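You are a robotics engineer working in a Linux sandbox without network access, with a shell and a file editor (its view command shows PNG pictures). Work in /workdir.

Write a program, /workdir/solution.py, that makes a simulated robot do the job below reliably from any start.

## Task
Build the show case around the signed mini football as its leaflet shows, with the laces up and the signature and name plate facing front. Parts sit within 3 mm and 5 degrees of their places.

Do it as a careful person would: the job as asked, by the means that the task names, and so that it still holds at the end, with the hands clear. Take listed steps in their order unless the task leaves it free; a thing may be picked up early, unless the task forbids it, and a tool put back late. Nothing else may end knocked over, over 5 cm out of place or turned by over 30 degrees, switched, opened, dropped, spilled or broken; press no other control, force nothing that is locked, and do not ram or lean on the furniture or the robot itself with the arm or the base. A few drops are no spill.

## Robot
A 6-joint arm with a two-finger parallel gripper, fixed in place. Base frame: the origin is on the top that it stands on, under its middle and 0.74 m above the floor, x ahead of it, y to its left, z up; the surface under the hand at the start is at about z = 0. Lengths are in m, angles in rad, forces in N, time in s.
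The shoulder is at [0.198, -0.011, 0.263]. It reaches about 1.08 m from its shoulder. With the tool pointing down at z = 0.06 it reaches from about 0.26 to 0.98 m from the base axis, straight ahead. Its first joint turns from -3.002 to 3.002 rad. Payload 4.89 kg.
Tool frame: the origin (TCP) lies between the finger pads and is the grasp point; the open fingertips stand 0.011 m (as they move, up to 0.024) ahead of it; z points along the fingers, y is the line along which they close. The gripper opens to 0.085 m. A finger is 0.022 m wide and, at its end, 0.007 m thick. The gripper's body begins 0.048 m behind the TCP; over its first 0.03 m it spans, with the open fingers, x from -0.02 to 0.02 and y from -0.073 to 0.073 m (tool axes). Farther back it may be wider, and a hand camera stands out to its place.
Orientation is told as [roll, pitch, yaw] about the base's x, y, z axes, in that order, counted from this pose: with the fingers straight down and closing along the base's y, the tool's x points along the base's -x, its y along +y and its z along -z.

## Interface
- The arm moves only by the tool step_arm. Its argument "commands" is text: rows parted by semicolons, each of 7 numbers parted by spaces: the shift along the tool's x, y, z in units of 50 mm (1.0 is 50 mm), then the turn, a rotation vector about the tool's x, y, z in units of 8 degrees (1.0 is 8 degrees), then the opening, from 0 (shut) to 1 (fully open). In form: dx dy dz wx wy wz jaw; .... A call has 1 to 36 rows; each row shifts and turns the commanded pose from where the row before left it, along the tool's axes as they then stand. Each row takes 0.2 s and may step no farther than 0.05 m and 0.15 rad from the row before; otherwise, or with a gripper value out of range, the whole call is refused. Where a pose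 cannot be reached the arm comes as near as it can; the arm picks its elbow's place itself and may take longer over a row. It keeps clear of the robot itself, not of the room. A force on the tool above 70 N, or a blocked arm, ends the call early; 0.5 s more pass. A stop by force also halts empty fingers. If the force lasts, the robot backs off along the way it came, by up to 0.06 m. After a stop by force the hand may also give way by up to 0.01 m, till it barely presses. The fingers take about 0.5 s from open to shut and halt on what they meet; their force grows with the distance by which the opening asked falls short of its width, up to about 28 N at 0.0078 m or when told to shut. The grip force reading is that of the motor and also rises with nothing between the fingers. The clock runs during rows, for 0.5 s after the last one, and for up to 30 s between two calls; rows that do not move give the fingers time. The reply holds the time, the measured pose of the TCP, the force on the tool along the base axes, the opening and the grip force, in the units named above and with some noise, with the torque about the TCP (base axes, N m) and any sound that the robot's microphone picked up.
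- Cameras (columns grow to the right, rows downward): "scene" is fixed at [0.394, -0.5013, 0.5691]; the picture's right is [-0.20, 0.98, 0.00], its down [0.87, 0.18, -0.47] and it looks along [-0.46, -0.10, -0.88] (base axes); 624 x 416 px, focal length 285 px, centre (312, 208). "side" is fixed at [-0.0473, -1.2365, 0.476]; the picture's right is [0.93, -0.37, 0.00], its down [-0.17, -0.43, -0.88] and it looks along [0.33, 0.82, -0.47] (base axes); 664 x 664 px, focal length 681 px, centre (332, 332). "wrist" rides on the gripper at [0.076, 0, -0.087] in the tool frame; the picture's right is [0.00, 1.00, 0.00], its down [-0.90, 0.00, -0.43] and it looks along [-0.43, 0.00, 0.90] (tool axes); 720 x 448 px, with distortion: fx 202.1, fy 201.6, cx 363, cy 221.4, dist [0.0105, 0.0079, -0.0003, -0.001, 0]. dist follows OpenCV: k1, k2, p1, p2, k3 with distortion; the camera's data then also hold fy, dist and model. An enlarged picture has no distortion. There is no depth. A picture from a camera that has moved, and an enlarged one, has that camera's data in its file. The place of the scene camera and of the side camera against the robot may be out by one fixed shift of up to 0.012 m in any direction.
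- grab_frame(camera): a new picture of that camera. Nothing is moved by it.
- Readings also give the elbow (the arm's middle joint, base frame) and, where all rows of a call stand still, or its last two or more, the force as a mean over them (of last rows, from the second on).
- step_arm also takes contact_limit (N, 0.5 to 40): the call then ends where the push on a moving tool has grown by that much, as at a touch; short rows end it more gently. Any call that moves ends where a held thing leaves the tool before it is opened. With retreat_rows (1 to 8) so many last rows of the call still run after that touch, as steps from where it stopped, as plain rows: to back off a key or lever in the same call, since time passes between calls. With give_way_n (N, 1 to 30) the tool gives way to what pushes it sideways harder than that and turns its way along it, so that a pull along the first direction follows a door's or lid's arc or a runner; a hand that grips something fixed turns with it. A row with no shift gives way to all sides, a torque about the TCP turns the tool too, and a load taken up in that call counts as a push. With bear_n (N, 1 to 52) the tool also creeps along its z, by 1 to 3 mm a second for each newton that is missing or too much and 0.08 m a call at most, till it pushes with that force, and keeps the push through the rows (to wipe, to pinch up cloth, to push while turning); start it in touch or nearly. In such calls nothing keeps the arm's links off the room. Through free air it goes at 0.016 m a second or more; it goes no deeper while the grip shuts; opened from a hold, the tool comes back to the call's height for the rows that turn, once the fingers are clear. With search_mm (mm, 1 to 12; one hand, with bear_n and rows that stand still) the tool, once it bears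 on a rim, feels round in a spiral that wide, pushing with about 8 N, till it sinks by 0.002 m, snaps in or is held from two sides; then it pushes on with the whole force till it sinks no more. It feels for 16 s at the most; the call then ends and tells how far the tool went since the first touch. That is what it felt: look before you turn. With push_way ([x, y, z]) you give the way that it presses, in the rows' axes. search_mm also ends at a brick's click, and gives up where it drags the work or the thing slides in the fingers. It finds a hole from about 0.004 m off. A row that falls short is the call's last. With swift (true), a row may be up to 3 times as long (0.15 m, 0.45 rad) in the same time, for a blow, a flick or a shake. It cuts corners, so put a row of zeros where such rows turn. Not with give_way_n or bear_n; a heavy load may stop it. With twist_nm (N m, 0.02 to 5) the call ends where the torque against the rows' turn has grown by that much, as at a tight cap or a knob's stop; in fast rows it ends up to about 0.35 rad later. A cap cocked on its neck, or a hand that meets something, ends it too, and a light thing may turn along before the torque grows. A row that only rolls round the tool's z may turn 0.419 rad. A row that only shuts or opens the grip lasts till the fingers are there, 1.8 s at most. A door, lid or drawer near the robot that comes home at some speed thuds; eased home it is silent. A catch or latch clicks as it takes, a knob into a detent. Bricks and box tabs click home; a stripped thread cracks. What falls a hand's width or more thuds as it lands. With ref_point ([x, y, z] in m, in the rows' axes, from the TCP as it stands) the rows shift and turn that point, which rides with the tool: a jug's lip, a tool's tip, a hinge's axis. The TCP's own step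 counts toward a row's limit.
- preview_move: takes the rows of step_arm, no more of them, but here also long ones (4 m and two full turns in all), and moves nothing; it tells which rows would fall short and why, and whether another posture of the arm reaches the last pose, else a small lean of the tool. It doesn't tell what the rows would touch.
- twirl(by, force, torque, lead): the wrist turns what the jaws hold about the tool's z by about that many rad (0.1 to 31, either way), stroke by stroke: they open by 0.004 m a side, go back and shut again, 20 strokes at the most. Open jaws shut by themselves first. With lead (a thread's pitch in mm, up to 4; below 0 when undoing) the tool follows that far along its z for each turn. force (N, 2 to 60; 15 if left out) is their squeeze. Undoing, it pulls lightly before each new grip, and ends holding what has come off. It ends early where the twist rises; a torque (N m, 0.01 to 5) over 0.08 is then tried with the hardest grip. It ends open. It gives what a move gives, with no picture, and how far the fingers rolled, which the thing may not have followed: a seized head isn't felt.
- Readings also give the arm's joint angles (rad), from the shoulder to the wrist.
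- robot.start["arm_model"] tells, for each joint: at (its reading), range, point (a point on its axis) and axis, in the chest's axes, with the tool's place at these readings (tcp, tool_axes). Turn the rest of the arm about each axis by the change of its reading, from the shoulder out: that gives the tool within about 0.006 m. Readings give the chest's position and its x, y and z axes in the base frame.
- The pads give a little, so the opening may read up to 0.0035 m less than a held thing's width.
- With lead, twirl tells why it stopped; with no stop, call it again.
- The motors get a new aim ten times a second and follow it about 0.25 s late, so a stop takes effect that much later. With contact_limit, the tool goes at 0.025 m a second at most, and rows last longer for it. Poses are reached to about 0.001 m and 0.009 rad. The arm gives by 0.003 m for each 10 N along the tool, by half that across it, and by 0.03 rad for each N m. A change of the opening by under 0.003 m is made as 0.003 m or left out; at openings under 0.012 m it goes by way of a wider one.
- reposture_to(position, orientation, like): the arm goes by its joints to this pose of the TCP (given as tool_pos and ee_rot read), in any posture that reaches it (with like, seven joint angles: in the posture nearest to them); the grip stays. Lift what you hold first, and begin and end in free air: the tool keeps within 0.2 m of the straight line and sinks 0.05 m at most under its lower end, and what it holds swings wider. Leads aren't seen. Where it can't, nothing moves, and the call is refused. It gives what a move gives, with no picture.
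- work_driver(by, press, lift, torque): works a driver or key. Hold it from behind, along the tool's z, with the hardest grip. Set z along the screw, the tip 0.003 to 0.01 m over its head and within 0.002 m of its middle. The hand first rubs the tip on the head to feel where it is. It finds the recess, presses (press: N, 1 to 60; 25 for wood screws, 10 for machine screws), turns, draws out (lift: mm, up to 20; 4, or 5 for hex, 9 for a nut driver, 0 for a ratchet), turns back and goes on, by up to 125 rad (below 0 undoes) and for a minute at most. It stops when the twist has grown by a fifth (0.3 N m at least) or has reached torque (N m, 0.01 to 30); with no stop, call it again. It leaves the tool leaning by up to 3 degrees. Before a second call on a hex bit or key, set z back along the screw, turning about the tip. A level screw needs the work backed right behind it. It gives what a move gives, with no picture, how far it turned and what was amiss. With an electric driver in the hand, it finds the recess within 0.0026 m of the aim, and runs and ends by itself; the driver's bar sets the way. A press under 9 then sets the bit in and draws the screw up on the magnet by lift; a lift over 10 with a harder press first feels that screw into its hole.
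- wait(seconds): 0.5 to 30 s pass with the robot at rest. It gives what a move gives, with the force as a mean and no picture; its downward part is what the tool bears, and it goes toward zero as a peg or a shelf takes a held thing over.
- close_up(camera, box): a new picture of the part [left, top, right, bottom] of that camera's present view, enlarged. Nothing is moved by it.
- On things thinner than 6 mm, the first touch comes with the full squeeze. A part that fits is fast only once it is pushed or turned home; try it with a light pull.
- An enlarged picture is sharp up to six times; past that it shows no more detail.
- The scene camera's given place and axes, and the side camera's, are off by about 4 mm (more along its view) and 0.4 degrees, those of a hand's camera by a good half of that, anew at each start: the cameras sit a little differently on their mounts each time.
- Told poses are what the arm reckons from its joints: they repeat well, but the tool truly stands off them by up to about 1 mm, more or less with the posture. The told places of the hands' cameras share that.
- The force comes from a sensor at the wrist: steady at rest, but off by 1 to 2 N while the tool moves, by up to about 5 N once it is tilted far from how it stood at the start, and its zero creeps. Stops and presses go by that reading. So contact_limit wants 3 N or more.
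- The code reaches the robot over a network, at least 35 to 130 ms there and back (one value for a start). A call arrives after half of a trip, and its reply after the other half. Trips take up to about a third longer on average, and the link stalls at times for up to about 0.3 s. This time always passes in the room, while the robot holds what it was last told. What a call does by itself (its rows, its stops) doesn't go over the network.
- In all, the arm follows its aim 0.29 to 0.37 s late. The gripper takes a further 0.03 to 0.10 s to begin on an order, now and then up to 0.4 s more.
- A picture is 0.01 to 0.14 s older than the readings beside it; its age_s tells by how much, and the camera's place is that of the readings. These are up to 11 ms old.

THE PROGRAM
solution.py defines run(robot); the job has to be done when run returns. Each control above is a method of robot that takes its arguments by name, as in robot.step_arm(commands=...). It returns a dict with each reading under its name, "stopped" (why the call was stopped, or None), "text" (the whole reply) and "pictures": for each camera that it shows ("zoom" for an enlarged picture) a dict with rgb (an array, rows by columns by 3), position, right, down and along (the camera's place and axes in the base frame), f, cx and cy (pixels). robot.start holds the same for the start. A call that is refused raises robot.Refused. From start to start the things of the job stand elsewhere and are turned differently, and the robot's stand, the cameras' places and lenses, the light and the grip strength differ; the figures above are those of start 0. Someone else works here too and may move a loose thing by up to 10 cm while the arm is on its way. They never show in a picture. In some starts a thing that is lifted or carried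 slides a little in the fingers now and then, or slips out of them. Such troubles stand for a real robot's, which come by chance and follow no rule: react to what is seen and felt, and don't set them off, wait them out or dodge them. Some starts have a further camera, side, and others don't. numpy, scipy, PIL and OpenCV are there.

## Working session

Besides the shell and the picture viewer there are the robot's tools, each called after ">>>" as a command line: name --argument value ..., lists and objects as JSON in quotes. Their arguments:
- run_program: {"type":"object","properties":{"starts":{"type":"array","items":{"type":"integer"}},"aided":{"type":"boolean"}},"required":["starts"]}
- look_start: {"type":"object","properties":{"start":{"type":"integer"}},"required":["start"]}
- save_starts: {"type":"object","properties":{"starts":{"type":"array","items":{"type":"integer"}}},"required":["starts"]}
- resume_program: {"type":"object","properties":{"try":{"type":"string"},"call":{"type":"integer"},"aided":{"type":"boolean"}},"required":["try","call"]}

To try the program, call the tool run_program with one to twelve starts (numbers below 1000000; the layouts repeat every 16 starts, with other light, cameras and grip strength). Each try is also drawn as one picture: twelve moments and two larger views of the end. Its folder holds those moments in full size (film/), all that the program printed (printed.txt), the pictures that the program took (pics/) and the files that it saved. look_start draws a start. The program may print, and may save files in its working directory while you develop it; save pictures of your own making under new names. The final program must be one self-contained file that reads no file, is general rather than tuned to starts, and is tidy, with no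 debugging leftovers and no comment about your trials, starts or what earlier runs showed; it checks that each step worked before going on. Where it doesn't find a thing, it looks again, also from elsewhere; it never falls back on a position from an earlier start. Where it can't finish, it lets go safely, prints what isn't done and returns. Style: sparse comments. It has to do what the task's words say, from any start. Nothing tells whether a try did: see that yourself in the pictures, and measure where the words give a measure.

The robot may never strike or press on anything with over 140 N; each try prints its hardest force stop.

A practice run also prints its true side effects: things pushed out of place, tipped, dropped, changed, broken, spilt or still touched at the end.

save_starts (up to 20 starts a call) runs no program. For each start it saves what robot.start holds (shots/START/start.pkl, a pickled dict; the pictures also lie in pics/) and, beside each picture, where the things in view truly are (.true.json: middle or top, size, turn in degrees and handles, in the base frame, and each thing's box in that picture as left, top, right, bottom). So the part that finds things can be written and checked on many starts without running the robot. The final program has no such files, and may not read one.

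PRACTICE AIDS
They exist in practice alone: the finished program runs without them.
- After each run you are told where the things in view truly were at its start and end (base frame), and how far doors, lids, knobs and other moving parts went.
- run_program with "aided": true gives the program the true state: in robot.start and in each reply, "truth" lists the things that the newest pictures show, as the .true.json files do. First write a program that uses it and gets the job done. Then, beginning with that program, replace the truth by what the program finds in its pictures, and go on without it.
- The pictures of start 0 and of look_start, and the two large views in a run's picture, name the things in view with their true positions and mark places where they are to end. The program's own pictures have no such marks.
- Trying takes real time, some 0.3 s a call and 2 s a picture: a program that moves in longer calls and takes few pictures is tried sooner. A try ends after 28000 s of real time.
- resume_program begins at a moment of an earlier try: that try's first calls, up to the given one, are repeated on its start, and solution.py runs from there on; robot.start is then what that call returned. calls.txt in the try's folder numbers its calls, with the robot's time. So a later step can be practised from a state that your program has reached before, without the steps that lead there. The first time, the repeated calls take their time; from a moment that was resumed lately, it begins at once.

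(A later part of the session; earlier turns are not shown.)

```bash
cd /workdir; cat src/c_fit.py src/d_arm.py
```

```text
# ---------------------------------------------------------------- pictures and edge fitting

class View:
    """A picture without distortion; `cover` holds the boxes that may stand in front of things."""

    def __init__(self, picture, gains=1.0, mount=np.eye(4), cover=()):
        self.rgb = (picture["rgb"] * gains).astype(np.float32)
        self.f, self.centre = picture["f"], np.array([picture["cx"], picture["cy"]])
        self.told = np.eye(4)
        axes = np.c_[picture["right"], picture["down"], picture["along"]]
        self.told[:3, :3] = Rotation.from_matrix(axes).as_matrix()
        self.told[:3, 3] = picture["position"]
        self.frame, self.cover = self.told @ mount, list(cover)

    @property
    def eye(self):
        return self.frame[:3, 3]

    def behind(self, boxes):
        view = copy.copy(self)
        view.cover = self.cover + boxes
        return view

    def project(self, points):
        local = apply(inv(self.frame), points)
        return self.centre + self.f * local[..., :2] / np.maximum(local[..., 2:], 1e-3)

    def frames(self, points):
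        uv = self.project(points)
        return ((uv > 3) & (uv < np.array(self.rgb.shape[1::-1]) - 4)).all(-1)

    def shows(self, points):
        return self.frames(points) & ~hidden(points, self.eye, self.cover)

    def sample(self, uv, image=None):
        image = self.rgb if image is None else image
        grid = uv.reshape(len(uv), -1, 2).astype(np.float32)
        return cv2.remap(image, grid, None, cv2.INTER_LINEAR).reshape(*uv.shape[:-1], *image.shape[2:])


class Edges:
    """How strongly a view shows a part's edge, at steps across each piece of its expected outline."""

    STEPS = 24

    def __init__(self, shape, T, view, reach):
        points, along, out, crease = shape.outline(apply(inv(T), view.eye))
        points, along, out = apply(T, points), along @ T[:3, :3].T, out @ T[:3, :3].T
        keep = view.shows(points + along) & view.shows(points - along) & view.shows(points + 0.7 * MM * out)
        self.points, along, self.out, self.crease = points[keep], along[keep], out[keep], crease[keep]
        self.view, self.count = view, int(keep.sum())
        if not self.count:
            return
        uv = view.project(self.points)
        lengthwise = view.project(self.points + along) - uv
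        across = (view.project(self.points + 1e-4 * self.out) - uv) / 1e-4
        way = unit(lengthwise)
        across -= way * dot(across, way)[:, None]
        pixel = 1 / np.median(np.linalg.norm(across, axis=1))
        self.step = (reach + 3 * pixel) / self.STEPS
        self.offsets = np.arange(-self.STEPS, self.STEPS + 1) * self.step
        grid = (uv[:, None, None] + self.offsets[:, None, None] * across[:, None, None]
                + np.linspace(-.9, .9, 7)[:, None] * lengthwise[:, None, None])
        colours = view.sample(grid).mean(2)
        blur = max(0.6 * pixel / self.step, 0.7)
        slope = np.linalg.norm(gaussian_filter1d(colours, blur, axis=1, order=1, mode="nearest"), axis=2)
        self.contrast = slope * max(1.5 * blur, pixel / self.step) * 2.5
        like, aside = shape.colour(colours), round(max(1.8 * pixel / self.step, 1))
        inner, outer = (like.take(np.arange(len(self.offsets)) + k, axis=1, mode="clip") for k in (-aside, aside))
        likely = np.where(self.crease[:, None], np.maximum(inner, outer), inner * (1 - 0.4 * outer))
        self.strength = self.contrast / (self.contrast + 5 + 0.25 * colours.mean(2)) * (0.2 + 0.8 * likely)
        self.pixel = pixel
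        self.weight = np.clip(np.linalg.norm(lengthwise, axis=1) * pixel / MM, 0.1, 1) * (1 - 0.6 * self.crease)

    def jacobian(self, frame):
        """Outward shift of each piece for small shifts and turns in the given frame."""
        points, out = apply(inv(frame), self.points), self.out @ frame[:3, :3]
        return np.c_[out, np.cross(points, out)]

    def peaks(self, spread):
        """Offset and strength of the likeliest edge across each piece."""
        c = self.contrast
        top = (c[:, 1:-1] >= c[:, :-2]) & (c[:, 1:-1] > c[:, 2:])
        odds = self.strength[:, 1:-1] ** 2 * top * np.exp(-0.5 * (self.offsets[1:-1] / spread) ** 2)
        rows, k = np.arange(self.count), odds.argmax(1) + 1
        a, b, d = c[rows, k - 1], c[rows, k], c[rows, k + 1]
        fine = np.clip(0.5 * (a - d) / np.minimum(a - 2 * b + d, -1e-6), -.5, .5)
        return self.offsets[k] + fine * self.step, self.strength[rows, k] * (odds.max(1) > 0)


FINE, ROUGH = (2, 1.2, 0.7, 0.6), (3, 2, 1.5, 1.3)


def nudged(T, frame, by):
    return frame @ pose(by[:3], by[3:]) @ inv(frame) @ T


def sweep(shape, T, views, frame, spans, prior):
    """The best pose on a grid over the given spans of the frame's six freedoms."""
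    ends = apply(inv(frame) @ T, signs(3) * shape.half)
    size = np.r_[1, 1, 1, [np.linalg.norm(np.cross(ends, axis), axis=1).max() for axis in (X, Y, Z)]]
    reach = float(np.linalg.norm(spans * size))
    seen = [e for e in (Edges(shape, T, v, reach) for v in views) if e.count]
    if not seen:
        return T
    jacobians = [e.jacobian(frame) for e in seen]
    lever = np.percentile(np.abs(np.vstack(jacobians)), 90, axis=0)
    counts = np.minimum(np.ceil(spans * lever / max(0.5 * MM, reach / 20)), 12).astype(int)
    grid = np.array(list(itertools.product(*(np.linspace(-s, s, 2 * n + 1) if n else [0.0]
                                             for s, n in zip(spans, counts)))), np.float32)
    # Pieces that alone tell of a freedom count for more.
    scaled = np.vstack([J * spans * e.weight[:, None] ** 0.5 for e, J in zip(seen, jacobians)])
    spread = np.linalg.inv(scaled.T @ scaled + (2 * MM) ** 2 * np.eye(6))
    score = np.zeros(len(grid))
    for e, J in zip(seen, jacobians):
        weight = e.weight * np.minimum(dot(J * spans @ spread, J * spans) + 0.3 / len(scaled), 0.3)
        strength = gaussian_filter1d(e.strength * weight[:, None], 0.6, axis=1)
        for row, j in zip(strength, J / e.step):
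            score += row[np.clip(np.rint(grid @ j).astype(int) + e.STEPS, 0, 2 * e.STEPS)]
    score *= np.exp(-0.02 * ((grid / prior) ** 2).sum(1))
    return nudged(T, frame, grid[score.argmax()].astype(float))


def robust_step(J, offsets, weights, prior, drift, scale):
    """Least squares step that plays down outliers and is drawn back to the prior."""
    step = np.zeros(J.shape[1])
    for _ in range(6):
        w = weights / (1 + ((offsets - J @ step) / scale) ** 2) ** 2 / (0.3 * MM) ** 2
        normal = J.T @ (J * w[:, None]) + np.diag(prior ** -2.0)
        step = np.linalg.solve(normal, J.T @ (w * offsets) - drift / prior ** 2)
    return step


def fit(shape, T, views, prior, spans=None, frame=None, reaches=FINE):
    """Fits a part's pose to its edges. Gives the pose and the share of its outline that was found."""
    frame, prior, start = T if frame is None else frame, np.array(prior), T
    if spans is not None:
        T = sweep(shape, T, views, frame, np.array(spans), prior)
    share = 0.0
    for reach in np.array(reaches) * MM:
        seen = [e for e in (Edges(shape, T, v, reach) for v in views) if e.count]
        if sum(e.count for e in seen) < 8:
            return T, 0.0
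        pixel = np.mean([e.pixel for e in seen])
        offsets, strength = np.hstack([e.peaks(max(0.6 * reach, pixel)) for e in seen])
        J, weight = np.vstack([e.jacobian(frame) for e in seen]), np.hstack([e.weight for e in seen])
        drift = inv(frame) @ T @ inv(start) @ frame
        step = robust_step(J, offsets, strength * weight, prior, np.r_[drift[:3, 3], turn_of(drift)],
                           max(0.6 * reach, pixel))
        T = nudged(T, frame, step)
        found = np.abs(offsets - J @ step) < max(0.6 * reach, 0.8 * pixel)
        share = np.average(found * ramp(strength, 0.1, 0.28), weights=weight * np.hstack([1.01 - e.crease for e in seen]))
    return T, float(share)


# ---------------------------------------------------------------- the arm

DOWN = np.diag([-1.0, 1.0, -1.0, 1.0])
SHOULDER = np.array([0.06, 0.0, 0.263])
FULL_OPENING = 0.085
TRAVEL_Z = 0.21
STAND = [box((-100, 0, 84), (255, 215, 19))]


def fingertip(width):
    """How far the fingertips stand ahead of the TCP."""
    return math.sqrt(0.0575 ** 2 - (width / 2 - 0.0057) ** 2) - 0.033


def fingers(width):
    tip, inner = fingertip(width) / MM, width / 2 / MM
    steps = ((0, 6, 11, 9), (6, 14, 11, 14), (14, 26, 12, 21), (26, 45, 14, 32), (45, 72, 20, 45))
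    return [box((0, side * (inner + thick / 2), tip - (low + high) / 2), (broad, thick / 2, (high - low) / 2))
            for side in (-1, 1) for low, high, broad, thick in steps]


PALM = [box((0, 0, -63), (20, 73, 15))]
WRIST = [box((0, 0, -140), (45, 60, 62)), box((78, 0, -98), (26, 26, 26))]


def joints(T):
    """The first and the last joint's angles at a tool pose, and how far the arm is from folding up."""
    wrist = T[:3, 3] - 0.2421 * T[:3, 2] - SHOULDER
    radius = math.hypot(wrist[0], wrist[1])
    pan = math.atan2(wrist[1], wrist[0]) - math.asin(min(1, 0.1333 / radius))
    ahead = np.array([math.cos(pan), math.sin(pan), 0])
    link = unit(np.cross(np.cross(Z, ahead), T[:3, 2]))
    roll = math.atan2(T[:3, 2] @ np.cross(link, T[:3, 0]), link @ T[:3, 0])
    wrist = wrist + 0.0997 * link
    return pan, roll, min(math.hypot(wrist @ ahead, wrist[2]) - 0.155, radius - 0.2)


def within_limits(T):
    pan, roll, room = joints(T)
    return abs(roll) < 3.0 and room > 0


def swing(A, B):
    """The turn about the vertical from one tool pose to another that keeps the last joint in its range."""
    (pan_a, roll_a, _), (pan_b, roll_b, _) = joints(A), joints(B)
    return wrap(pan_b - pan_a) - (roll_b - roll_a)


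def line(A, B, step, turn):
    """Poses from A to B, at most a step and a turn apart."""
    about = swing(A, B)
    rest = turn_of(inv(A) @ pose(turn=-about * Z) @ B)
    way = B[:3, 3] - A[:3, 3]
    n = max(1, math.ceil(max(np.linalg.norm(way) / step, (abs(about) + np.linalg.norm(rest)) / turn)))
    poses = []
    for s in np.arange(1, n + 1) / n:
        T = pose(turn=s * about * Z) @ A @ pose(turn=s * rest)
        T[:3, 3] = A[:3, 3] + s * way
        poses.append(T)
    return poses


def route(A, B):
    """Waypoints from A to B over everything on the table; the hand turns only well away from the robot."""
    ends, height = [], max(TRAVEL_Z, A[2, 3], B[2, 3])
    for T in (A, B):
        up = shifted(T, (height - T[2, 3]) * Z)
        out = (up[:3, 3] - SHOULDER) * (1, 1, 0)
        ends.append([up, shifted(up, max(0.0, 0.36 - np.linalg.norm(out)) * unit(out))])
    if gap(A, B)[1] < 0.05 and gap(A, B)[0] < 0.15:
        return [ends[0][0], ends[1][0], B]
    return [*ends[0], *ends[1][::-1], B]


class Arm:
    def __init__(self, robot):
        self.robot, self.jaw = robot, 1.0
        self.dice = np.random.default_rng(0)
        self.read(robot.start)

    def read(self, reply):
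        self.pose = pose(reply["tool_pos"], Rotation.from_euler("xyz", reply["ee_rot"]).as_rotvec()) @ DOWN
        self.force, self.width = np.array(reply["ft_force"]), reply["grip_width"]

    def rows(self, waypoints, step, turn):
        rows, here = [], self.pose
        for goal in waypoints:
            if max(gap(here, goal)) > 1e-5:
                for T in line(here, goal, step, turn):
                    move = inv(here) @ T
                    rows.append([*move[:3, 3] / 0.05, *turn_of(move) / math.radians(8), self.jaw])
                    here = T
        return rows

    @staticmethod
    def text(rows):
        return "; ".join(" ".join(f"{v:.5f}" for v in row) for row in rows)

    def can_follow(self, waypoints):
        rows = self.rows(waypoints, 0.5, 0.8)
        try:
            return not rows or "every row is in reach" in self.robot.preview_move(commands=self.text(rows))["text"]
        except self.robot.Refused:
            return False

    def follow(self, waypoints, step=0.04, rest=1, **limits):
        """Moves through the waypoints and gives the reason if the arm was stopped."""
        rows = self.rows(waypoints, step, 0.14) + [[0] * 6 + [self.jaw]] * rest
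        for k in range(0, len(rows), 36):
            reply = self.robot.step_arm(commands=self.text(rows[k:k + 36]), **limits)
            self.read(reply)
            if reply["stopped"]:
                return reply["stopped"]
        return None

    def go(self, *waypoints, step=0.04):
        stopped = self.follow(waypoints, step, rest=2)
        if stopped or gap(self.pose, waypoints[-1])[0] > 6 * MM:
            raise Trouble(f"the arm did not get there ({stopped or 'out of reach'})")

    def travel(self, goal):
        self.go(*route(self.pose, goal))

    def grip(self, width):
        self.jaw = float(np.clip(width / FULL_OPENING, 0, 1))
        self.follow([], rest=3)

    def settle(self, goal, points, tolerance):
        """Comes to the goal again and again until the given tool points are right, seen from above.

        The motors take no change under about a millimetre, so each approach ends a little differently.
        Tells whether the hand stayed free.
        """
        wanted, unloaded, turns, shifts = apply(goal, points), self.force, 0, 0
        for attempt in range(24):
            off = (apply(self.pose, points) - wanted) * (1, 1, 0)
            tilt = turn_of(goal @ inv(self.pose))
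            slack = 1 + attempt / 16
            if np.linalg.norm(off, axis=1).max() < tolerance * slack and np.linalg.norm(tilt) < 6e-3:
                break
            aim, kick = self.pose.copy(), np.zeros(3)
            if np.linalg.norm(tilt) > 16 * tolerance * slack:
                turns, shifts = turns + 1, 0
                aim[:3, :3] = pose(turn=tilt / min(turns, 2))[:3, :3] @ aim[:3, :3]
                kick = 0.02 * unit(self.dice.normal(size=3))
            shifts += 1
            aim = shifted(aim, (wanted - apply(aim, points)).mean(0) / min(shifts, 2))
            away = 2.5 * MM * unit(self.dice.normal(size=3) * (1, 1, 0)) + 1.5 * MM * Z
            if self.follow([shifted(aim @ pose(turn=kick), away), aim]) or np.linalg.norm(self.force - unloaded) > 2.5:
                return False
        return True

    def feel_down(self, distance, limit):
        """Goes down in short steps; tells whether something bore the hand up before the distance was done."""
        unloaded, steps = self.force[2], max(1, math.ceil(distance / (1.3 * MM)))
        for _ in range(steps):
            if self.follow([shifted(self.pose, -distance / steps * Z)], rest=0) or self.force[2] - unloaded > limit:
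                return True
        return False
```

```bash
cd /workdir; cat src/e_eyes.py src/f_find.py
```

```text
# ---------------------------------------------------------------- the hand camera

VIEW_Z = 0.39


class Camera:
    def __init__(self, robot, arm):
        self.robot, self.arm = robot, arm
        picture = robot.start["pictures"]["wrist"]
        self.size = np.array(picture["rgb"].shape[1::-1])
        self.focal = np.array([picture["f"], picture.get("fy", picture["f"])])
        self.centre = np.array([picture["cx"], picture["cy"]])
        self.distortion = picture.get("dist", [0, 0])[:2]
        self.on_tool = inv(arm.pose) @ View(picture).told
        self.mount, self.gains = np.eye(4), np.ones(3)

    def pixels(self, T, points):
        local = apply(inv(T @ self.on_tool), points)
        ray = local[:, :2] / np.maximum(local[:, 2:], 0.02)
        square = np.minimum(dot(ray, ray), 5)[:, None]
        return self.centre + self.focal * ray * (1 + self.distortion[0] * square + self.distortion[1] * square ** 2)

    def would_show(self, T, points):
        uv = self.pixels(T, points)
        blocked = hidden(points, (T @ self.on_tool)[:3, 3], moved(T, fingers(self.arm.width) + PALM) + STAND)
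        return ((uv > 4) & (uv < self.size - 4)).all(1) & ~blocked

    def shoot(self, points):
        """An enlarged picture of the given points."""
        uv = self.pixels(self.arm.pose, points)
        low, high = np.clip(uv.min(0) - 4, 0, self.size), np.clip(uv.max(0) + 4, 0, self.size)
        half = self.size / 2 * np.clip(((high - low) / self.size).max(), 1 / 6, 1)
        middle = np.clip((low + high) / 2, half, self.size - half)
        reply = self.robot.close_up(camera="wrist", box=[int(v) for v in (*middle - half, *middle + half)])
        hand = moved(self.arm.pose, fingers(self.arm.width + 3 * MM) + PALM)
        return View(reply["pictures"]["zoom"], self.gains, self.mount, hand + STAND)

    def look_from(self, eye, points, facing=None):
        """Takes the camera to about the given place, turned as little as may be, and shoots the points."""
        options = []
        outward = unit((eye - SHOULDER) * (1, 1, 0))
        for turn, out in itertools.product(np.radians(np.arange(0, 360, 15)), (0, 0.04, 0.08, 0.14, 0.2)):
            T = pose(turn=(yaw_of(self.arm.pose @ DOWN) + turn) * Z) @ DOWN
            T = shifted(T, eye + out * outward - (T @ self.on_tool)[:3, 3])
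            if within_limits(T):
                turned = abs(swing(self.arm.pose, T)) if facing is None else 4 * abs(wrap(yaw_of(T @ DOWN) - facing))
                options.append((turned + 30 * out - 40 * self.would_show(T, points).mean(), T))
        for _, T in sorted(options, key=lambda option: option[0])[:20]:
            waypoints = route(self.arm.pose, T)
            if self.arm.can_follow(waypoints):
                self.arm.go(*waypoints)
                return self.shoot(points)
        raise NoViewpoint("no place to look from")

    def scan(self, middle, half):
        """A view down on a square of the table."""
        square = np.r_[middle[:2], 0] + half * np.array([(i, j, 0) for i in (-1, 0, 1) for j in (-1, 0, 1)])
        return self.look_from(np.r_[middle[:2], max(VIEW_Z, 1.9 * half)], square)

    def balance(self, views):
        """Sets the colour gains so that the table, the commonest dull colour, is a middle grey."""
        colours = np.vstack([cv2.blur(view.rgb, (5, 5))[::4, ::4].reshape(-1, 3) for view in views])
        red, blue, light = hues(colours)
        tint, centre = np.c_[red, blue], np.zeros(2)
        for width in (0.3, 0.2, 0.12, 0.08):
            near = (np.linalg.norm(tint - centre, axis=1) < width) & (light > np.percentile(light, 35))
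            if near.sum() < 50:
                return
            centre = np.median(tint[near], axis=0)
        change = 125 / np.median(colours[near], axis=0)
        self.gains = self.gains * change
        for view in views:
            view.rgb *= change

    def calibrate(self, T, poses, views):
        """Finds how the camera really sits from poses of one level thing; gives that thing's true pose."""
        noise = np.r_[[0.3 * MM] * 3, 0.0015, 0.0015, 0.0005]
        prior = np.r_[[3 * MM] * 3, [0.003] * 3, 1, 1, 1e-5, 0.002, 0.002, 1]

        def misfit(p):
            mount, thing = pose(p[:3], p[3:6]), T @ pose(p[6:9], p[9:])
            errors = [inv(thing) @ view.told @ mount @ inv(view.frame) @ P for P, view in zip(poses, views)]
            return np.hstack([np.r_[E[:3, 3], turn_of(E)] / noise for E in errors] + [p / prior])

        p = least_squares(misfit, np.zeros(12), loss="soft_l1", f_scale=2, x_scale=MM).x
        self.mount = pose(p[:3], p[3:6])
        return T @ pose(p[6:9], p[9:])


# ---------------------------------------------------------------- finding parts

def overhead(view, points):
    """How well a view looks down on the points."""
    sharp = (view.f / view.eye[2]) ** 2 * unit(view.eye - points)[:, 2] ** 8
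    return sharp * (view.frames(points) & ~hidden(points, view.eye, STAND))


def candidates(shape, views, low, high, count):
    """Poses within the area where the part's colour fills its outline, seen from above, and stops there."""
    cell = float(np.clip(shape.half[:2].min() / 12, 1.5 * MM, 5 * MM))
    xs, ys = (np.arange(a, b, cell) for a, b in zip(low, high))
    points = np.stack(np.meshgrid(xs, ys, [shape.level]), -1).reshape(-1, 3)
    total, weights = 0.0, 1e-9
    for view in views:
        like = shape.colour(cv2.GaussianBlur(view.rgb, (0, 0), 0.7)).astype(np.float32)
        weight = overhead(view, points).reshape(len(ys), -1)
        total = total + weight * view.sample(view.project(points).reshape(len(ys), -1, 2), like)
        weights = weights + weight
    plan = (total / weights).astype(np.float32)

    band = max(3 * cell, 5 * MM)
    size = np.linalg.norm(shape.half[:2])
    steps = np.arange(-math.ceil((size + 2 * band) / cell), math.ceil((size + 2 * band) / cell) + 1) * cell
    patch = np.stack(np.meshgrid(steps, steps, [0.0]), -1).reshape(-1, 3)
    columns = [(B, half + Z) for B, half in shape.opaque]
    period = math.tau / max(2, len(shape.turns))
    best, yaws = np.zeros_like(plan), np.zeros_like(plan)
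    for yaw in np.linspace(0, period, math.ceil(period * size / cell / 1.5), endpoint=False):
        local = apply(pose(turn=-yaw * Z), patch)
        core = inside(local, columns)
        ring = inside(local, columns, band + cell) & ~inside(local, columns, cell)
        score = cv2.filter2D(plan, -1, (core / core.sum() - ring / ring.sum()).reshape(len(steps), -1))
        yaws[score > best] = yaw
        best = np.maximum(best, score)

    found = []
    for _ in range(count):
        _, score, _, (i, j) = cv2.minMaxLoc(best)
        if score > 0.15:
            found.append((score, flat(xs[i], ys[j], shape.rest, yaws[j, i])))
        cv2.circle(best, (i, j), round(max(shape.half[:2].min(), 15 * MM) / cell), 0, -1)
    return found


def search(shape, views, low, high, count):
    """The likeliest poses of a part, checked against its edges, the best first."""
    found = []
    for score, T in candidates(shape, views, low, high, count):
        view = max(views, key=lambda v: overhead(v, apply(T, signs(3) * shape.half)).sum())
        for S in HALF_TURN if shape is BASE else [np.eye(4)]:
            P, share = fit(shape, T @ S, [view], [.006, .006, .001, .005, .005, .15],
                           [.005, .005, 0, 0, 0, min(.5, .004 / shape.half[0])], reaches=ROUGH)
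            found.append((share * score, flat(*P[:2, 3], shape.rest, yaw_of(P))))
    return sorted(found, key=lambda item: -item[0])


def writing(shape, T, views):
    """How much fine pattern the part's front shows; None where no view sees that side."""
    for view in views:
        if apply(inv(T), view.eye)[1] < -0.08:
            patch = apply(T, shape.flank(*np.meshgrid(np.linspace(-1, 1, 120), np.linspace(-1, 1, 40))))
            shade = np.log(cv2.GaussianBlur(view.sample(view.project(patch))[..., 1], (0, 0), 0.7) + 10)
            return np.abs(shade - cv2.blur(shade, (15, 15))).mean()
    return None
```

```bash
cd /workdir; cat src/g_job.py; cat dev_hook.py data.py dv.py
```

```text
# ---------------------------------------------------------------- what stands where

STATIONS = [(0.22, -0.75), (0.22, -0.45), (0.22, -0.15)]
OUTER_STATIONS = [(0.42, 0.0), (0.42, -0.35), (0.42, -0.7), (0.25, -0.9), (0.0, -0.7), (0.02, -0.4)]
STOCK = {CRADLE: 1, BALL: 1, LID: 1, LONG_PANE: 2, SHORT_PANE: 2, POST: 4, PLATE: 1}
TABLE = [box((0, 0, -50), (2000, 2000, 50))]


class Part:
    def __init__(self, shape, T):
        self.shape, self.pose, self.built_in = shape, T, False
        self.holder = moved(flat(*T[:3, 3], yaw_of(T)), shape.holder)

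    def boxes(self):
        return moved(self.pose, self.shape.bulk)

    def outer(self, margin):
        return apply(self.pose, signs(3) * (self.shape.half + margin))


class Bench:
    def __init__(self, camera):
        self.camera, self.arm = camera, camera.arm
        self.parts, self.base, self.fixtures = [], None, []

    def loose(self, shape):
        return [p for p in self.parts if p.shape is shape and not p.built_in]

    def obstacles(self, part):
        return self.fixtures + [b for p in self.parts for b in p.holder + (p.boxes() if p is not part else [])]

    def measure(self, part, views, *args, **options):
        cover = [b for p in self.parts for b in p.holder + (moved(p.pose, p.shape.opaque) if p is not part else [])]
        return fit(part.shape, part.pose, [v.behind(cover) for v in views], *args, **options)

    def sweep_table(self, stations):
        """Views from the stations, beginning at the nearer end, and the area that they show."""
        ends = [np.linalg.norm(self.arm.pose[:2, 3] - stations[k]) for k in (0, -1)]
        views = [self.camera.scan(np.array(at), 0.25) for at in (stations if ends[0] < ends[1] else stations[::-1])]
        return views, np.min(stations, axis=0) - 0.3, np.max(stations, axis=0) + 0.3

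    def look_around(self, middle, half=0.17):
        return [self.camera.scan(middle, half)], middle[:2] - half, middle[:2] + half

    def survey(self):
        views, low, high = self.sweep_table(STATIONS)
        self.camera.balance(views)
        self.find_base(views, low, high)
        for attempt in range(3):
            if self.calibrate():
                break
            self.find_base(*self.look_around(self.base.pose[:3, 3], 0.22))
        else:
            raise Trouble("the base cannot be measured")
        boards = []
        for quality, T in search(BOARD, views, low, high, 4):
            if quality > 0.15 and clearance(moved(T, BOARD.bulk), self.fixtures) > -10 * MM:
                self.fixtures += moved(T, BOARD.bulk)
                boards.append(T[:3, 3])
        for view in views:
            view.frame = view.told @ self.camera.mount
        self.take_stock(views + [self.camera.scan(at, 0.13) for at in boards], low, high)

    def find_base(self, *sight):
        for stations in (STATIONS, OUTER_STATIONS, None):
            found = search(BASE, *sight, 2)
            if found and found[0][0] > 0.4:
                if self.base is None:
                    self.base = Part(BASE, found[0][1])
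                    self.base.built_in = True
                    self.parts.append(self.base)
                return self.move_base(found[0][1])
            if stations:
                sight = self.sweep_table(stations)
        raise Trouble("the base is nowhere to be seen")

    def move_base(self, T):
        change = T @ inv(self.base.pose)
        for part in self.parts:
            if part.built_in:
                part.pose = change @ part.pose

    def calibrate(self):
        base, views, poses = self.base, [], []
        first = yaw_of(self.arm.pose @ DOWN)
        for k, height in enumerate((0.3, 0.3, 0.22, 0.3, 0.22, 0.22)):
            yaw = first + k * math.tau / 6
            eye = apply(flat(*base.pose[:2, 3], 0, yaw), (-0.05, 0.075 * (-1) ** k, height))
            view = self.camera.look_from(eye, base.outer(12 * MM), yaw)
            T, share = self.measure(base, [view], [.01, .01, .004, .01, .01, .1], [.006, .006, .004, 0, 0, .04])
            if share < 0.6:
                return False
            views.append(view)
            poses.append(T)
            self.move_base(flat(*T[:2, 3], BASE.rest, yaw_of(T)))
        self.move_base(self.camera.calibrate(base.pose, poses, views))
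        return True

    def take_stock(self, views, low, high):
        """Finds the loose parts within an area anew."""
        self.parts = [p for p in self.parts if p.built_in or (p.pose[:2, 3] < low).any() or (p.pose[:2, 3] > high).any()]
        for shape, count in STOCK.items():
            missing = count - sum(p.shape is shape for p in self.parts)
            for quality, T in search(shape, views, low, high, 2 * missing + 4) if missing else []:
                part, others = Part(shape, T), [b for p in self.parts for b in p.holder + p.boxes()]
                if missing and quality > 0.15 and clearance(part.boxes(), others) > -1.5 * MM:
                    self.parts.append(part)
                    missing -= 1

    def fetch(self, shape):
        """The loose part of this shape that is nearest to the base."""
        for stations in (STATIONS, OUTER_STATIONS):
            if not self.loose(shape):
                self.take_stock(*self.sweep_table(stations))
        if not self.loose(shape):
            raise Trouble(f"no {shape.name} is to be seen")
        return min(self.loose(shape), key=lambda p: gap(p.pose, self.base.pose)[0])

    def side_views(self, part):
        """Views of a part from two sides, its front and back where they can be had."""
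        x, y = unit(part.pose[:3, :2].T * (1, 1, 0))
        y = y * np.sign(y @ (self.arm.pose[:3, 3] - part.pose[:3, 3]) + 1e-9)
        views = []
        for side in (y, -y, x, -x):
            eye = np.r_[(part.pose[:3, 3] + 0.16 * side)[:2], VIEW_Z]
            if len(views) < 2 and hidden(part.outer(0), eye, STAND).mean() < 0.2:
                with contextlib.suppress(NoViewpoint):
                    views.append(self.camera.look_from(eye, part.outer(12 * MM)))
        return views

    def inspect(self, part):
        """Measures a part from its sides, and tells its front by the writing."""
        shape, views = part.shape, self.side_views(part)
        tilt = 0.2 if shape is CRADLE else 0.02
        T, share = self.measure(part, views, [.01, .01, .004, tilt, tilt, .1], [.004, .004, .009, 0, 0, .06], reaches=ROUGH)
        if share < 0.45:
            raise Trouble(f"the {shape.name} is not where it was")
        if part.holder and abs(T[2, 3] - shape.rest) < 2.5 * MM:
            T[2, 3] = shape.rest
        if shape in (BALL, PLATE):
            marks = [writing(shape, T @ S, views) for S in HALF_TURN]
            marks = [0.055 if mark is None else mark for mark in marks]
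            if max(marks) < 1.6 * min(marks):
                raise Trouble(f"the {shape.name} shows no writing")
            T = T @ HALF_TURN[int(np.argmax(marks))]
        part.pose = T

    def measure_base(self):
        """Measures the base from where the hand is; tells whether it is still there."""
        view = self.camera.shoot(self.base.outer(3 * MM))
        T, share = self.measure(self.base, [view], [.003, .003, .0002, 1e-4, 1e-4, .02], [.003, .003, 0, 0, 0, .02])
        if share > 0.4:
            self.move_base(T)
        return share > 0.4


# ---------------------------------------------------------------- the job

class Step:
    """A part's place on the base, how far it goes in after passing the rim, and its play (millimetres)."""

    def __init__(self, shape, at, entry, play, yaw=0):
        self.shape, self.entry, self.play = shape, entry * MM, play * MM
        self.place = flat(*np.array(at) * MM, math.radians(yaw))


STEPS = [Step(CRADLE, (0, CASE_Y, 14), 5, 0.6),
         Step(BALL, (0, CASE_Y, 43.4), 4, 1.0),
         Step(PLATE, (0, SLOT_Y, 16), 8, 0.6),
         *(Step(POST, (i * POST_X, CASE_Y + j * POST_Y, 41.5), 14, 0.45) for i, j in signs(2)),
         *(Step(SHORT_PANE, (i * POST_X, CASE_Y, 48), 75, 0.6, yaw=90) for i in (-1, 1)),
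         *(Step(LONG_PANE, (0, CASE_Y + j * POST_Y, 48), 75, 0.6) for j in (1, -1)),
         Step(LID, (0, CASE_Y, 92.4), 9.6, 1.2)]
LEANS = np.radians([0, 12, -12, 24, -24, 36, -36])
PROBES = np.array([(0, 0), (0, 0), (0, 1), (0, -1), (1, 0), (-1, 0), (1, 1), (-1, -1), (1, -1), (-1, 1)]) * 0.8 * MM
HOVER = 7 * MM


class Hold:
    """How a part is gripped: the tool's pose on it, and where it then is in the hand."""

    def __init__(self, part, grasp, width, place):
        self.part, self.grasp, self.width, self.place = part, grasp, width, place
        self.in_hand, self.origin = inv(grasp), part.pose
        upright = (part.pose @ grasp)[2, 2] < -0.99
        self.backoff = pose(-(0.03 + min(0.02, part.shape.half[2] / 4) if upright else 0.07) * Z)

    def note(self, tool, keep=(1, 1, 1)):
        """Takes the part's measured pose, as far as flat pads let it lie so."""
        slip = inv(tool) @ self.part.pose @ self.grasp
        turns = (1, 1, 1) if self.part.shape in (BALL, LID) else Y
        self.in_hand = pose(slip[:3, 3] * keep, turn_of(slip) * turns) @ inv(self.grasp)


class Job:
    def __init__(self, robot):
        self.arm = Arm(robot)
        self.camera = Camera(robot, self.arm)
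        self.bench = Bench(self.camera)
        self.hold, self.done = None, 0

    def holds(self, part, step):
        """Ways to take a part and put it in, the best first."""
        shape, others, options = part.shape, self.bench.obstacles(part) + TABLE + STAND, []
        for (turn, width, tip, bite), flip, lean in itertools.product(shape.grips, (0, 180), LEANS):
            depth = (bite / 2 - 11 * abs(math.sin(lean))) / math.cos(lean) * MM - fingertip(width * MM)
            grasp = flat(0, 0, (tip + bite / 2) * MM, math.radians(turn + flip)) @ DOWN @ pose(turn=lean * Y)
            grasp = grasp @ pose(depth * Z)
            hand, take = fingers(width * MM + 12 * MM) + PALM + WRIST, part.pose @ grasp
            if not within_limits(take):
                continue
            room = clearance(moved(take, hand), others)
            for S in shape.turns:
                hold = Hold(part, grasp, width * MM, step.place @ S)
                put = self.bench.base.pose @ hold.place @ grasp
                if room > 0 and within_limits(put):
                    rising = [shifted(take @ hold.backoff, z * Z) for z in (0, 0.03, 0.06)]
                    load = hand + moved(hold.in_hand, shape.bulk)
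                    least = min(room, clearance(moved(put, hand), others), 4 * MM,
                                *(clearance(moved(T, load), STAND) for T in rising))
                    turning = abs(swing(self.arm.pose, take)) + abs(swing(take, put))
                    if least > 0:
                        options.append((4 * abs(lean) + 0.1 * turning - least / MM, hold))
        return [hold for _, hold in sorted(options, key=lambda option: option[0])]

    def choose_hold(self, part, step):
        for hold in self.holds(part, step)[:30]:
            take, put = part.pose @ hold.grasp, self.bench.base.pose @ hold.place @ hold.grasp
            above = take @ hold.backoff
            if self.arm.can_follow(route(self.arm.pose, above) + [take, above] + route(above, put)):
                return hold
        raise Trouble(f"no way to grip the {part.shape.name}")

    def take(self, part, step):
        arm, name = self.arm, part.shape.name
        self.bench.inspect(part)
        hold = self.choose_hold(part, step)
        arm.jaw = (hold.width + 12 * MM) / FULL_OPENING
        arm.travel(part.pose @ hold.grasp @ hold.backoff)
        view = self.camera.shoot(part.outer(5 * MM))
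        part.pose, share = self.bench.measure(part, [view], [.002, .002, .001, .01, .005, .02], [.002, .002, .002, 0, 0, 0])
        if share < 0.4:
            raise Trouble(f"the {name} is not where it was")
        hold.origin = part.pose
        if arm.follow([part.pose @ hold.grasp], step=5 * MM, rest=2, contact_limit=6):
            arm.go(arm.pose @ hold.backoff, step=10 * MM)
            raise Trouble(f"the fingers met something at the {name}")
        arm.grip(0)
        if abs(arm.width - hold.width + 0.5 * MM) > 2 * MM:
            self.let_go()
            raise Trouble(f"the fingers missed the {name}")
        self.hold = hold
        hold.note(arm.pose, keep=(1, 0, 1))
        arm.go(shifted(arm.pose, 22 * MM * Z), shifted(arm.pose @ hold.backoff, 22 * MM * Z), step=8 * MM)

    def still_held(self):
        return self.hold is not None and self.arm.width > 0.5 * self.hold.width

    def measure_held(self):
        """Measures the part in the hand, where it may have slid."""
        arm, hold, part = self.arm, self.hold, self.hold.part
        part.pose = arm.pose @ hold.in_hand
        view = self.camera.shoot(part.outer(8 * MM))
        pads = arm.pose @ pose((fingertip(arm.width) - 8 * MM) * Z)
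        pads[:3, :3] = pose(turn=yaw_of(arm.pose @ DOWN) * Z)[:3, :3]
        loose = 0.02 if part.shape in (BALL, LID) else 0.001
        T, share = self.bench.measure(part, [view], [.0004, .001, .004, loose, .03, loose], [0, .001, .009, 0, .06, 0], pads)
        if share < 0.3 or not self.still_held():
            raise Trouble(f"the {part.shape.name} does not sit in the hand")
        part.pose = T
        hold.note(arm.pose)

    def let_go(self):
        self.hold = None
        self.arm.grip(self.arm.width + 10 * MM)
        self.arm.go(shifted(self.arm.pose, 35 * MM * Z), step=10 * MM)

    def put(self, step):
        arm, bench, hold = self.arm, self.bench, self.hold
        part = hold.part

        def over(height, aside=(0, 0)):
            return bench.base.pose @ hold.place @ pose((*aside, step.entry + height)) @ inv(hold.in_hand)

        def short():
            return (arm.pose @ hold.in_hand)[2, 3] - (bench.base.pose @ hold.place)[2, 3]

        arm.travel(over(22 * MM))
        for aside in PROBES:
            self.measure_held()
            if not bench.measure_base():
                bench.find_base(*bench.look_around(bench.base.pose[:3, 3], 0.22))
                arm.travel(over(22 * MM))
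                continue
            feet = apply(hold.in_hand, np.c_[signs(2), -np.ones(4)] * part.shape.half)
            free = not arm.follow([over(HOVER, aside)], step=4 * MM, contact_limit=4)
            free = free and arm.settle(over(HOVER, aside), feet, 0.45 * step.play)
            free = free and not arm.feel_down(HOVER + 3 * MM, 2.5)
            if free and step.entry > 20 * MM:
                free = not arm.follow([shifted(arm.pose, (12 * MM - short()) * Z)], step=2.5 * MM, contact_limit=4)
            if free:
                arm.feel_down(short() + 5 * MM, 3)
            if short() > 2 * MM:
                self.measure_held()
            if short() < 2 * MM:
                break
            arm.go(shifted(arm.pose, max(step.entry + 12 * MM - short(), 5 * MM) * Z), step=8 * MM)
        else:
            raise Trouble(f"the {part.shape.name} does not go in")
        part.pose, part.holder, bench.fixtures = arm.pose @ hold.in_hand, [], bench.fixtures + part.holder
        self.let_go()
        self.check(part, hold.place)

    def check(self, part, place):
        """Counts a part as built in if it is seen at its place."""
        bench = self.bench
        bench.measure_base()
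        part.pose = bench.base.pose @ place
        for look in (lambda: [self.camera.shoot(part.outer(5 * MM))], lambda: bench.side_views(part)):
            T, share = bench.measure(part, look(), [.002, .002, .003, .02, .02, .03], [.002, .002, .006, 0, 0, 0])
            distance, angle = gap(T, part.pose)
            if share > 0.45 and distance < 2.5 * MM and angle < math.radians(4):
                part.built_in = True
                return
        raise Trouble(f"the {part.shape.name} is not in its place")

    def put_back(self):
        """Sets a held part down where it was taken."""
        arm, hold = self.arm, self.hold
        back = hold.origin @ inv(hold.in_hand)
        arm.travel(shifted(back @ hold.backoff, 22 * MM * Z))
        arm.follow([shifted(back, 22 * MM * Z)], step=5 * MM, contact_limit=4)
        arm.settle(shifted(back, 22 * MM * Z), hold.in_hand[None, :3, 3], 0.3 * MM)
        arm.feel_down(26 * MM, 3)
        hold.part.pose = hold.origin
        self.let_go()

    def recover(self, part):
        """Empties the hand and looks again where a part was last."""
        if self.still_held():
            self.put_back()
        elif self.hold:
            part.pose = self.arm.pose @ self.hold.in_hand
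            self.let_go()
        self.bench.take_stock(*self.bench.look_around(part.pose[:3, 3]))

    def build(self):
        self.bench.survey()
        for step in STEPS:
            for attempt in range(5):
                part = self.bench.fetch(step.shape)
                try:
                    self.take(part, step)
                    self.put(step)
                    break
                except Trouble as trouble:
                    print(f"trying again: {trouble}")
                    self.recover(part)
            else:
                raise Trouble(f"the {step.shape.name} failed too often")
            self.done += 1

    def withdraw(self):
        with contextlib.suppress(Trouble):
            if self.still_held():
                self.put_back()
        with contextlib.suppress(Trouble):
            self.arm.go(shifted(self.arm.pose, max(0.0, TRAVEL_Z + 0.04 - self.arm.pose[2, 3]) * Z))


def run(robot):
    job = Job(robot)
    try:
        job.build()
        print("the show case is built")
    except (Trouble, robot.Refused) as trouble:
        print(f"stopped: {trouble}; not built in: {', '.join(step.shape.name for step in STEPS[job.done:])}")
    job.withdraw()


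# ---- practice only
import pickle, traceback, os, inspect as _i, time as _time
np.set_printoptions(precision=2, suppress=True, linewidth=200)
def show(T): return f"{np.round(T[:3,3]*1e3,1)} {np.round(np.degrees(Rotation.from_matrix(T[:3,:3]).as_euler('xyz')),1)}"
_print = print
_logf = []
def print(*a, **k):
    if not _logf: _logf.append(open('log.txt', 'w'))
    _print(*a, file=_logf[0], flush=True)
    if not str(a[0]).startswith(' '): _print(*a)
DEV = dict(truth={}, fits=[], calls=0, job=None, searches=[], log=[])
def _v(v): return dict(id=v.id, frame=v.frame, cover=v.cover, gains=DEV['job'].camera.gains)
_fit = fit
def fit(shape, T, views, prior, spans=None, frame=None, **k):
    R, share = _fit(shape, T, views, prior, spans, frame, **k)
    who = [f.function for f in _i.stack(0)[1:5] if f.function not in ('measure', '<lambda>')][0]
    if who != 'search':
        F = T if frame is None else frame
        tr = [t for t in DEV['truth'].get(DEV['calls'], []) if 'centre' in t and np.linalg.norm(np.array(t['centre']) - R[:3, 3]) < .02 and shape.name.split()[-1] in t['name'] and 'board' not in t['name']]
        print(f"  fit{len(DEV['fits'])} c{DEV['calls']} {who} {shape.name} {share:.2f} by {show(inv(F) @ R @ inv(T) @ F)} -> {show(R)}",
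              f"ERR {np.round((R[:3,3]-tr[0]['centre']) * 1e3,1)} yaw {tr[0]['yaw']} tilt {tr[0].get('tilt')}" if tr else '')
        DEV['fits'].append(dict(shape=shape.name, T0=T, T=R, share=share, prior=prior, spans=spans, frame=frame, who=who, k=k, views=[_v(v) for v in views]))
    return R, share
_search = search
def search(shape, views, low, high, count, *a, **k):
    r = _search(shape, views, low, high, count, *a, **k)
    print(f"  search{len(DEV['searches'])} c{DEV['calls']} {shape.name}", [(round(float(q), 2), *[round(float(x) * 1e3) for x in T[:2, 3]]) for q, T in r[:7]])
    DEV['searches'].append(dict(shape=shape.name, views=[_v(v) for v in views], low=low, high=high, count=count, found=r))
    return r
_vinit = View.__init__
def _init(self, picture, *a, **k):
    _vinit(self, picture, *a, **k); self.id = DEV['calls']
View.__init__ = _init
class Spy:
    def __init__(s, robot): s.r = robot; s.start = robot.start; s.Refused = robot.Refused
    def __getattr__(s, name):
        def call(**k):
            DEV['calls'] += 1
            r = getattr(s.r, name)(**k)
            if r.get('stopped'): print('  STOP', DEV['calls'], r['stopped'], r.get('ft_force'), r.get('tool_pos'))
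            if r.get('truth'): DEV['truth'][DEV['calls']] = r['truth']
            if name == 'step_arm':
                DEV['log'].append((DEV['calls'], k, {a: r.get(a) for a in ('clock','tool_pos','ee_rot','ft_force','torque','grip_width','gripper_force','stopped','joint angles')}))
                for line in r['text'].splitlines():
                    if line.split(':')[0] not in ('clock','tool_pos','ee_rot','ft_force','torque','grip_width','gripper_force','joint angles','elbow','chest position','chest axes','joints allow a turn about the tool\'s z of') and 'mean' not in line: print('  TEXT', DEV['calls'], line[:200])
            return r
        return call
_settle = Arm.settle
def settle(self, goal, points, tolerance):
    n = DEV['calls']; r = _settle(self, goal, points, tolerance)
    off = (apply(self.pose, points) - apply(goal, points))
    print(f"  settle {r} {DEV['calls']-n} calls, off {np.round(off.mean(0)*1e3,2)} max {np.linalg.norm(off[:,:2],axis=1).max()*1e3:.2f} tilt {np.round(turn_of(goal@inv(self.pose))*1e3,1)}")
    return r
Arm.settle = settle
_feel = Arm.feel_down
def feel(self, distance, limit):
    z = self.pose[2, 3]; n = len(DEV['log']); r = _feel(self, distance, limit); h = DEV['job'].hold
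    print(f"  feel c{DEV['calls']} {distance*1e3:.1f} -> {r} went {(z-self.pose[2,3])*1e3:.1f}", [tuple(l[2]['ft_force']) for l in DEV['log'][n-1:]][-3:],
          'rel', show(inv(DEV['job'].bench.base.pose @ h.place) @ self.pose @ h.in_hand) if h else '')
    return r
Arm.feel_down = feel
_grip = Arm.grip
def grip(self, width):
    _grip(self, width); print(f"  grip c{DEV['calls']} {width*1e3:.1f} -> {self.width*1e3:.1f}", DEV['log'][-1][2]['gripper_force'], self.force, 'tool', show(self.pose @ DOWN), 't', DEV['log'][-1][2]['clock'])
Arm.grip = grip
_jinit = Job.__init__
def jinit(self, robot): DEV['job'] = self; _jinit(self, robot)
Job.__init__ = jinit
_run = run
def run(robot):
    try: _run(Spy(robot))
    except Exception: print(traceback.format_exc())
    finally:
        DEV['mount'] = DEV['job'].camera.mount
        pickle.dump({k: v for k, v in DEV.items() if k != 'job'}, open('dev.pkl', 'wb'))
        print(' mount', show(DEV['job'].camera.mount), 'gains', DEV['job'].camera.gains, 'calls', DEV['calls'])
from dv import *
import functools
SH={s.name:s for s in (BOARD,BASE,CRADLE,BALL,PLATE,POST,SHORT_PANE,LONG_PANE,LID)}
NAMES = {"show case base": BASE, "ball cradle": CRADLE, "signed mini football": BALL, "grooved post": POST, "long clear pane": LONG_PANE,
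         "short clear pane": SHORT_PANE, "show case lid": LID, "name plate": PLATE, "pane board": BOARD, "football board": BOARD}
class Run:
    def __init__(s,d):
        s.d=d if '/' in d else sorted(glob.glob(f'/workdir/runs/{d}'))[-1]; s.D=pickle.load(open(s.d+'/dev.pkl','rb')); s.name=os.path.basename(s.d)
        s.z=sorted(glob.glob(f"{s.d}/pics/*_zoom.png"),key=lambda f:int(os.path.basename(f).split('_')[0]))
        s.ids=[int(l.split()[0]) for l in open(s.d+'/calls.txt') if 'close_up' in l]
        s.fits=s.D['fits']; s.gains=s.fits[-1]['views'][0]['gains'] if s.fits else np.ones(3)
    def view(s,v,gains=None):
        w=View(loadpic(s.z[s.ids.index(v['id'])]),v['gains'] if gains is None else gains,cover=v['cover']); w.frame=v['frame']; return w
    def views(s,f): return [s.view(v) for v in f['views']]
    def scan(s):
        V=[s.view(v,s.gains) for v in s.D['scan']]
        return V
def runs(pat): return [Run(d) for d in sorted(glob.glob('/workdir/runs/'+pat),key=lambda d:int(d.split('start')[1]))]
import glob,json,pickle,os,sys
exec(''.join(open(f).read() for f in sorted(glob.glob('/workdir/src/[a-z]_*.py'))))
np.set_printoptions(precision=2,suppress=True,linewidth=200)
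def show(T): return f"{np.round(T[:3,3]*1e3,2)} {np.round(np.degrees(Rotation.from_matrix(T[:3,:3]).as_euler('xyz')),2)}"
def draw(view,items,sc=1,gain=1.0):
    im=np.clip(view.rgb*gain,0,255).astype(np.uint8)[...,::-1].copy()
    im=cv2.resize(im,None,fx=sc,fy=sc,interpolation=cv2.INTER_CUBIC)
    for shape,T in items:
        e=Edges(shape,T,view,.6*MM)
        if not e.count: continue
        o,s=e.peaks(max(.4*MM,e.pixel)); uv=(view.project(e.points)+.5)*sc-.5
        for p,oo,ss in zip(uv,o,s):
            ok=abs(oo)<max(.35*MM,.8*e.pixel) and ss>.2
            cv2.circle(im,tuple(np.rint(p*16).astype(int)),20,(0,255,0) if ok else (0,0,255),-1,cv2.LINE_AA,4)
    return im
def tile(ims,cols,out='/workdir/pics/m.png',sc=1):
    ims=[cv2.resize(i,None,fx=sc,fy=sc,interpolation=cv2.INTER_AREA) for i in ims] if sc!=1 else ims
    h=max(i.shape[0] for i in ims); w=max(i.shape[1] for i in ims); rows=-(-len(ims)//cols)
    M=np.zeros((rows*h,cols*w,3),np.uint8)
    for k,i in enumerate(ims): M[k//cols*h:k//cols*h+i.shape[0],k%cols*w:k%cols*w+i.shape[1]]=i if i.ndim==3 else i[...,None]
    cv2.imwrite(out,M)
def loadpic(f):
    d={k:(np.array(v) if isinstance(v,list) else v) for k,v in json.load(open(f[:-4]+'.json')).items()}
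    d['rgb']=cv2.imread(f)[...,::-1].copy(); return d
```

```bash
cd /workdir; ls runs; head -30 runs/015_start1/log.txt; head -40 runs/015_start1/calls.txt; cat runs/015_start1/printed.txt | head -20
```

```text
002_start0
003_start9
004_start0
005_start0
006_start0
007_start0
008_start6
009_start6
010_start0
011_start0
012_start0
013_start17
013_start20
013_start22
013_start25
014_start16
014_start18
014_start19
014_start21
014_start23
014_start24
014_start26
014_start27
014_start28
014_start29
014_start30
014_start31
015_start0
015_start1
015_start6
stopped: no place to look from; not built in: cradle, football, name plate, post, post, post, post, short pane, short pane, long pane, long pane, lid
 mount [0. 0. 0.] [0. 0. 0.] gains [1. 1. 1.] calls 21
1 0.2 s preview_move
2 0.2 s preview_move
3 0.3 s preview_move
4 0.4 s preview_move
5 0.5 s preview_move
6 0.5 s preview_move
7 0.6 s preview_move
8 0.7 s preview_move
9 0.7 s preview_move
10 0.8 s preview_move
11 0.9 s preview_move
12 1.0 s preview_move
13 1.0 s preview_move
14 1.1 s preview_move
15 1.2 s preview_move
16 1.2 s preview_move
17 1.3 s preview_move
18 1.4 s preview_move
19 1.5 s preview_move
20 1.5 s preview_move
21 2.6 s step_arm
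stopped: no place to look from; not built in: cradle, football, name plate, post, post, post, post, short pane, short pane, long pane, long pane, lid
```

```bash
cd /workdir; cat t_find.py; cat dev_collect.py; ls shots | head -40
```

```text
from data import *
import time
from multiprocessing import Pool
def job(d):
    r=Run(d); V=r.scan()
    for v in V: v.frame=v.told@r.D['mount']; v.cover=v.cover+STAND
    out=[]
    for sh,n in ((BASE,1),(BOARD,2),(CRADLE,1),(BALL,1),(PLATE,1),(LID,1),(POST,4),(LONG_PANE,2),(SHORT_PANE,2)):
        if len(sys.argv)>1 and sh.name not in sys.argv: continue
        t0=time.time(); F=search(sh,V,(-.1,-1.05),(.55,.1),n+(8 if sh is POST else 3))
        tr=[t for t in r.D['things'] if NAMES[t['name']] is sh]
        per=360 if sh is BASE else 90 if sh is POST else 180
        good=[];bad=[];got=set()
        for q,T in F:
            e=[(math.dist(t['centre'][:2],T[:2,3])*1e3,abs((math.degrees(yaw_of(T))-t['yaw']+per/2)%per-per/2),k) for k,t in enumerate(tr)]
            e=min(e)
            if e[0]<8 and e[1]<15 and e[2] not in got: got.add(e[2]); good.append((q,e[0],e[1]))
            else: bad.append((q,np.round(T[:2,3]*1e3)))
        out.append((sh.name,r.name,len(good)==n,min([g[0] for g in good] or [0]),max([g[1] for g in good] or [0]),max([g[2] for g in good] or [0]),bad[0] if bad else (0,0),time.time()-t0))
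    return out
if __name__=='__main__':
    res=[x for o in Pool(2).map(job,sorted(glob.glob('/workdir/runs/01[34]_*'))) for x in o]
    for name in dict.fromkeys(x[0] for x in res):
        X_=[x for x in res if x[0]==name]
        print(name,'missed',[x[1][-2:] for x in X_ if not x[2]],'t %.1f'%np.mean([x[7] for x in X_]))
        print('   good',' '.join('%.2f'%x[3] for x in X_)); print('   bad ',' '.join('%.2f'%x[6][0] for x in X_), max(X_,key=lambda x:x[6][0])[6][1])
        print('   mm  ',' '.join('%4.1f'%x[4] for x in X_)); print('   deg ',' '.join('%4.1f'%x[5] for x in X_))


NAMES = {"show case base": BASE, "ball cradle": CRADLE, "signed mini football": BALL, "grooved post": POST, "long clear pane": LONG_PANE,
         "short clear pane": SHORT_PANE, "show case lid": LID, "name plate": PLATE, "pane board": BOARD, "football board": BOARD}
def build(self):
    DEV['scan'] = []; things = []
    ys = sorted((-0.75, -0.45, -0.15), reverse=bool(self.arm.pose[1, 3] > -0.45))
    for y in ys:
        pts = np.array([(x, y + d, 0) for x in (0.0, 0.24, 0.48) for d in (-0.27, 0, 0.27)])
        v = self.camera.look_from(np.array([0.2, y, 0.47]), pts)
        DEV['scan'].append(dict(id=v.id, frame=v.frame, cover=v.cover, gains=np.ones(3)))
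        if y == -0.45: mid = v
        for t in DEV['truth'].get(v.id, []):
            if t['name'] in NAMES and not any(u['name'] == t['name'] and math.dist(u['centre'], t['centre']) < .01 for u in things): things.append(t)
    DEV['things'] = things
    self.camera.balance(mid)
    for t in things:
        sh = NAMES[t['name']]; c = list(t['centre'])
        if sh is BOARD: c[2] = .0045
        if sh is POST: c[2] = .0535
        self.parts.append(Part(sh, flat(*c, math.radians(t['yaw']))))
    print([p.shape.name for p in self.parts])
    self.base = next(p for p in self.parts if p.shape is BASE)
    self.calibrate()
    DEV['mount'] = self.camera.mount
    for sh in (CRADLE, BALL, PLATE, LID, POST, SHORT_PANE, LONG_PANE):
        c = [p for p in self.parts if p.shape is sh]
        try: self.inspect(c[DEV['calls'] % len(c)])
        except Trouble as e: print('TROUBLE', e)
Job.build = build
0
1
10
11
12
13
14
15
2
3
4
5
6
7
8
9
```

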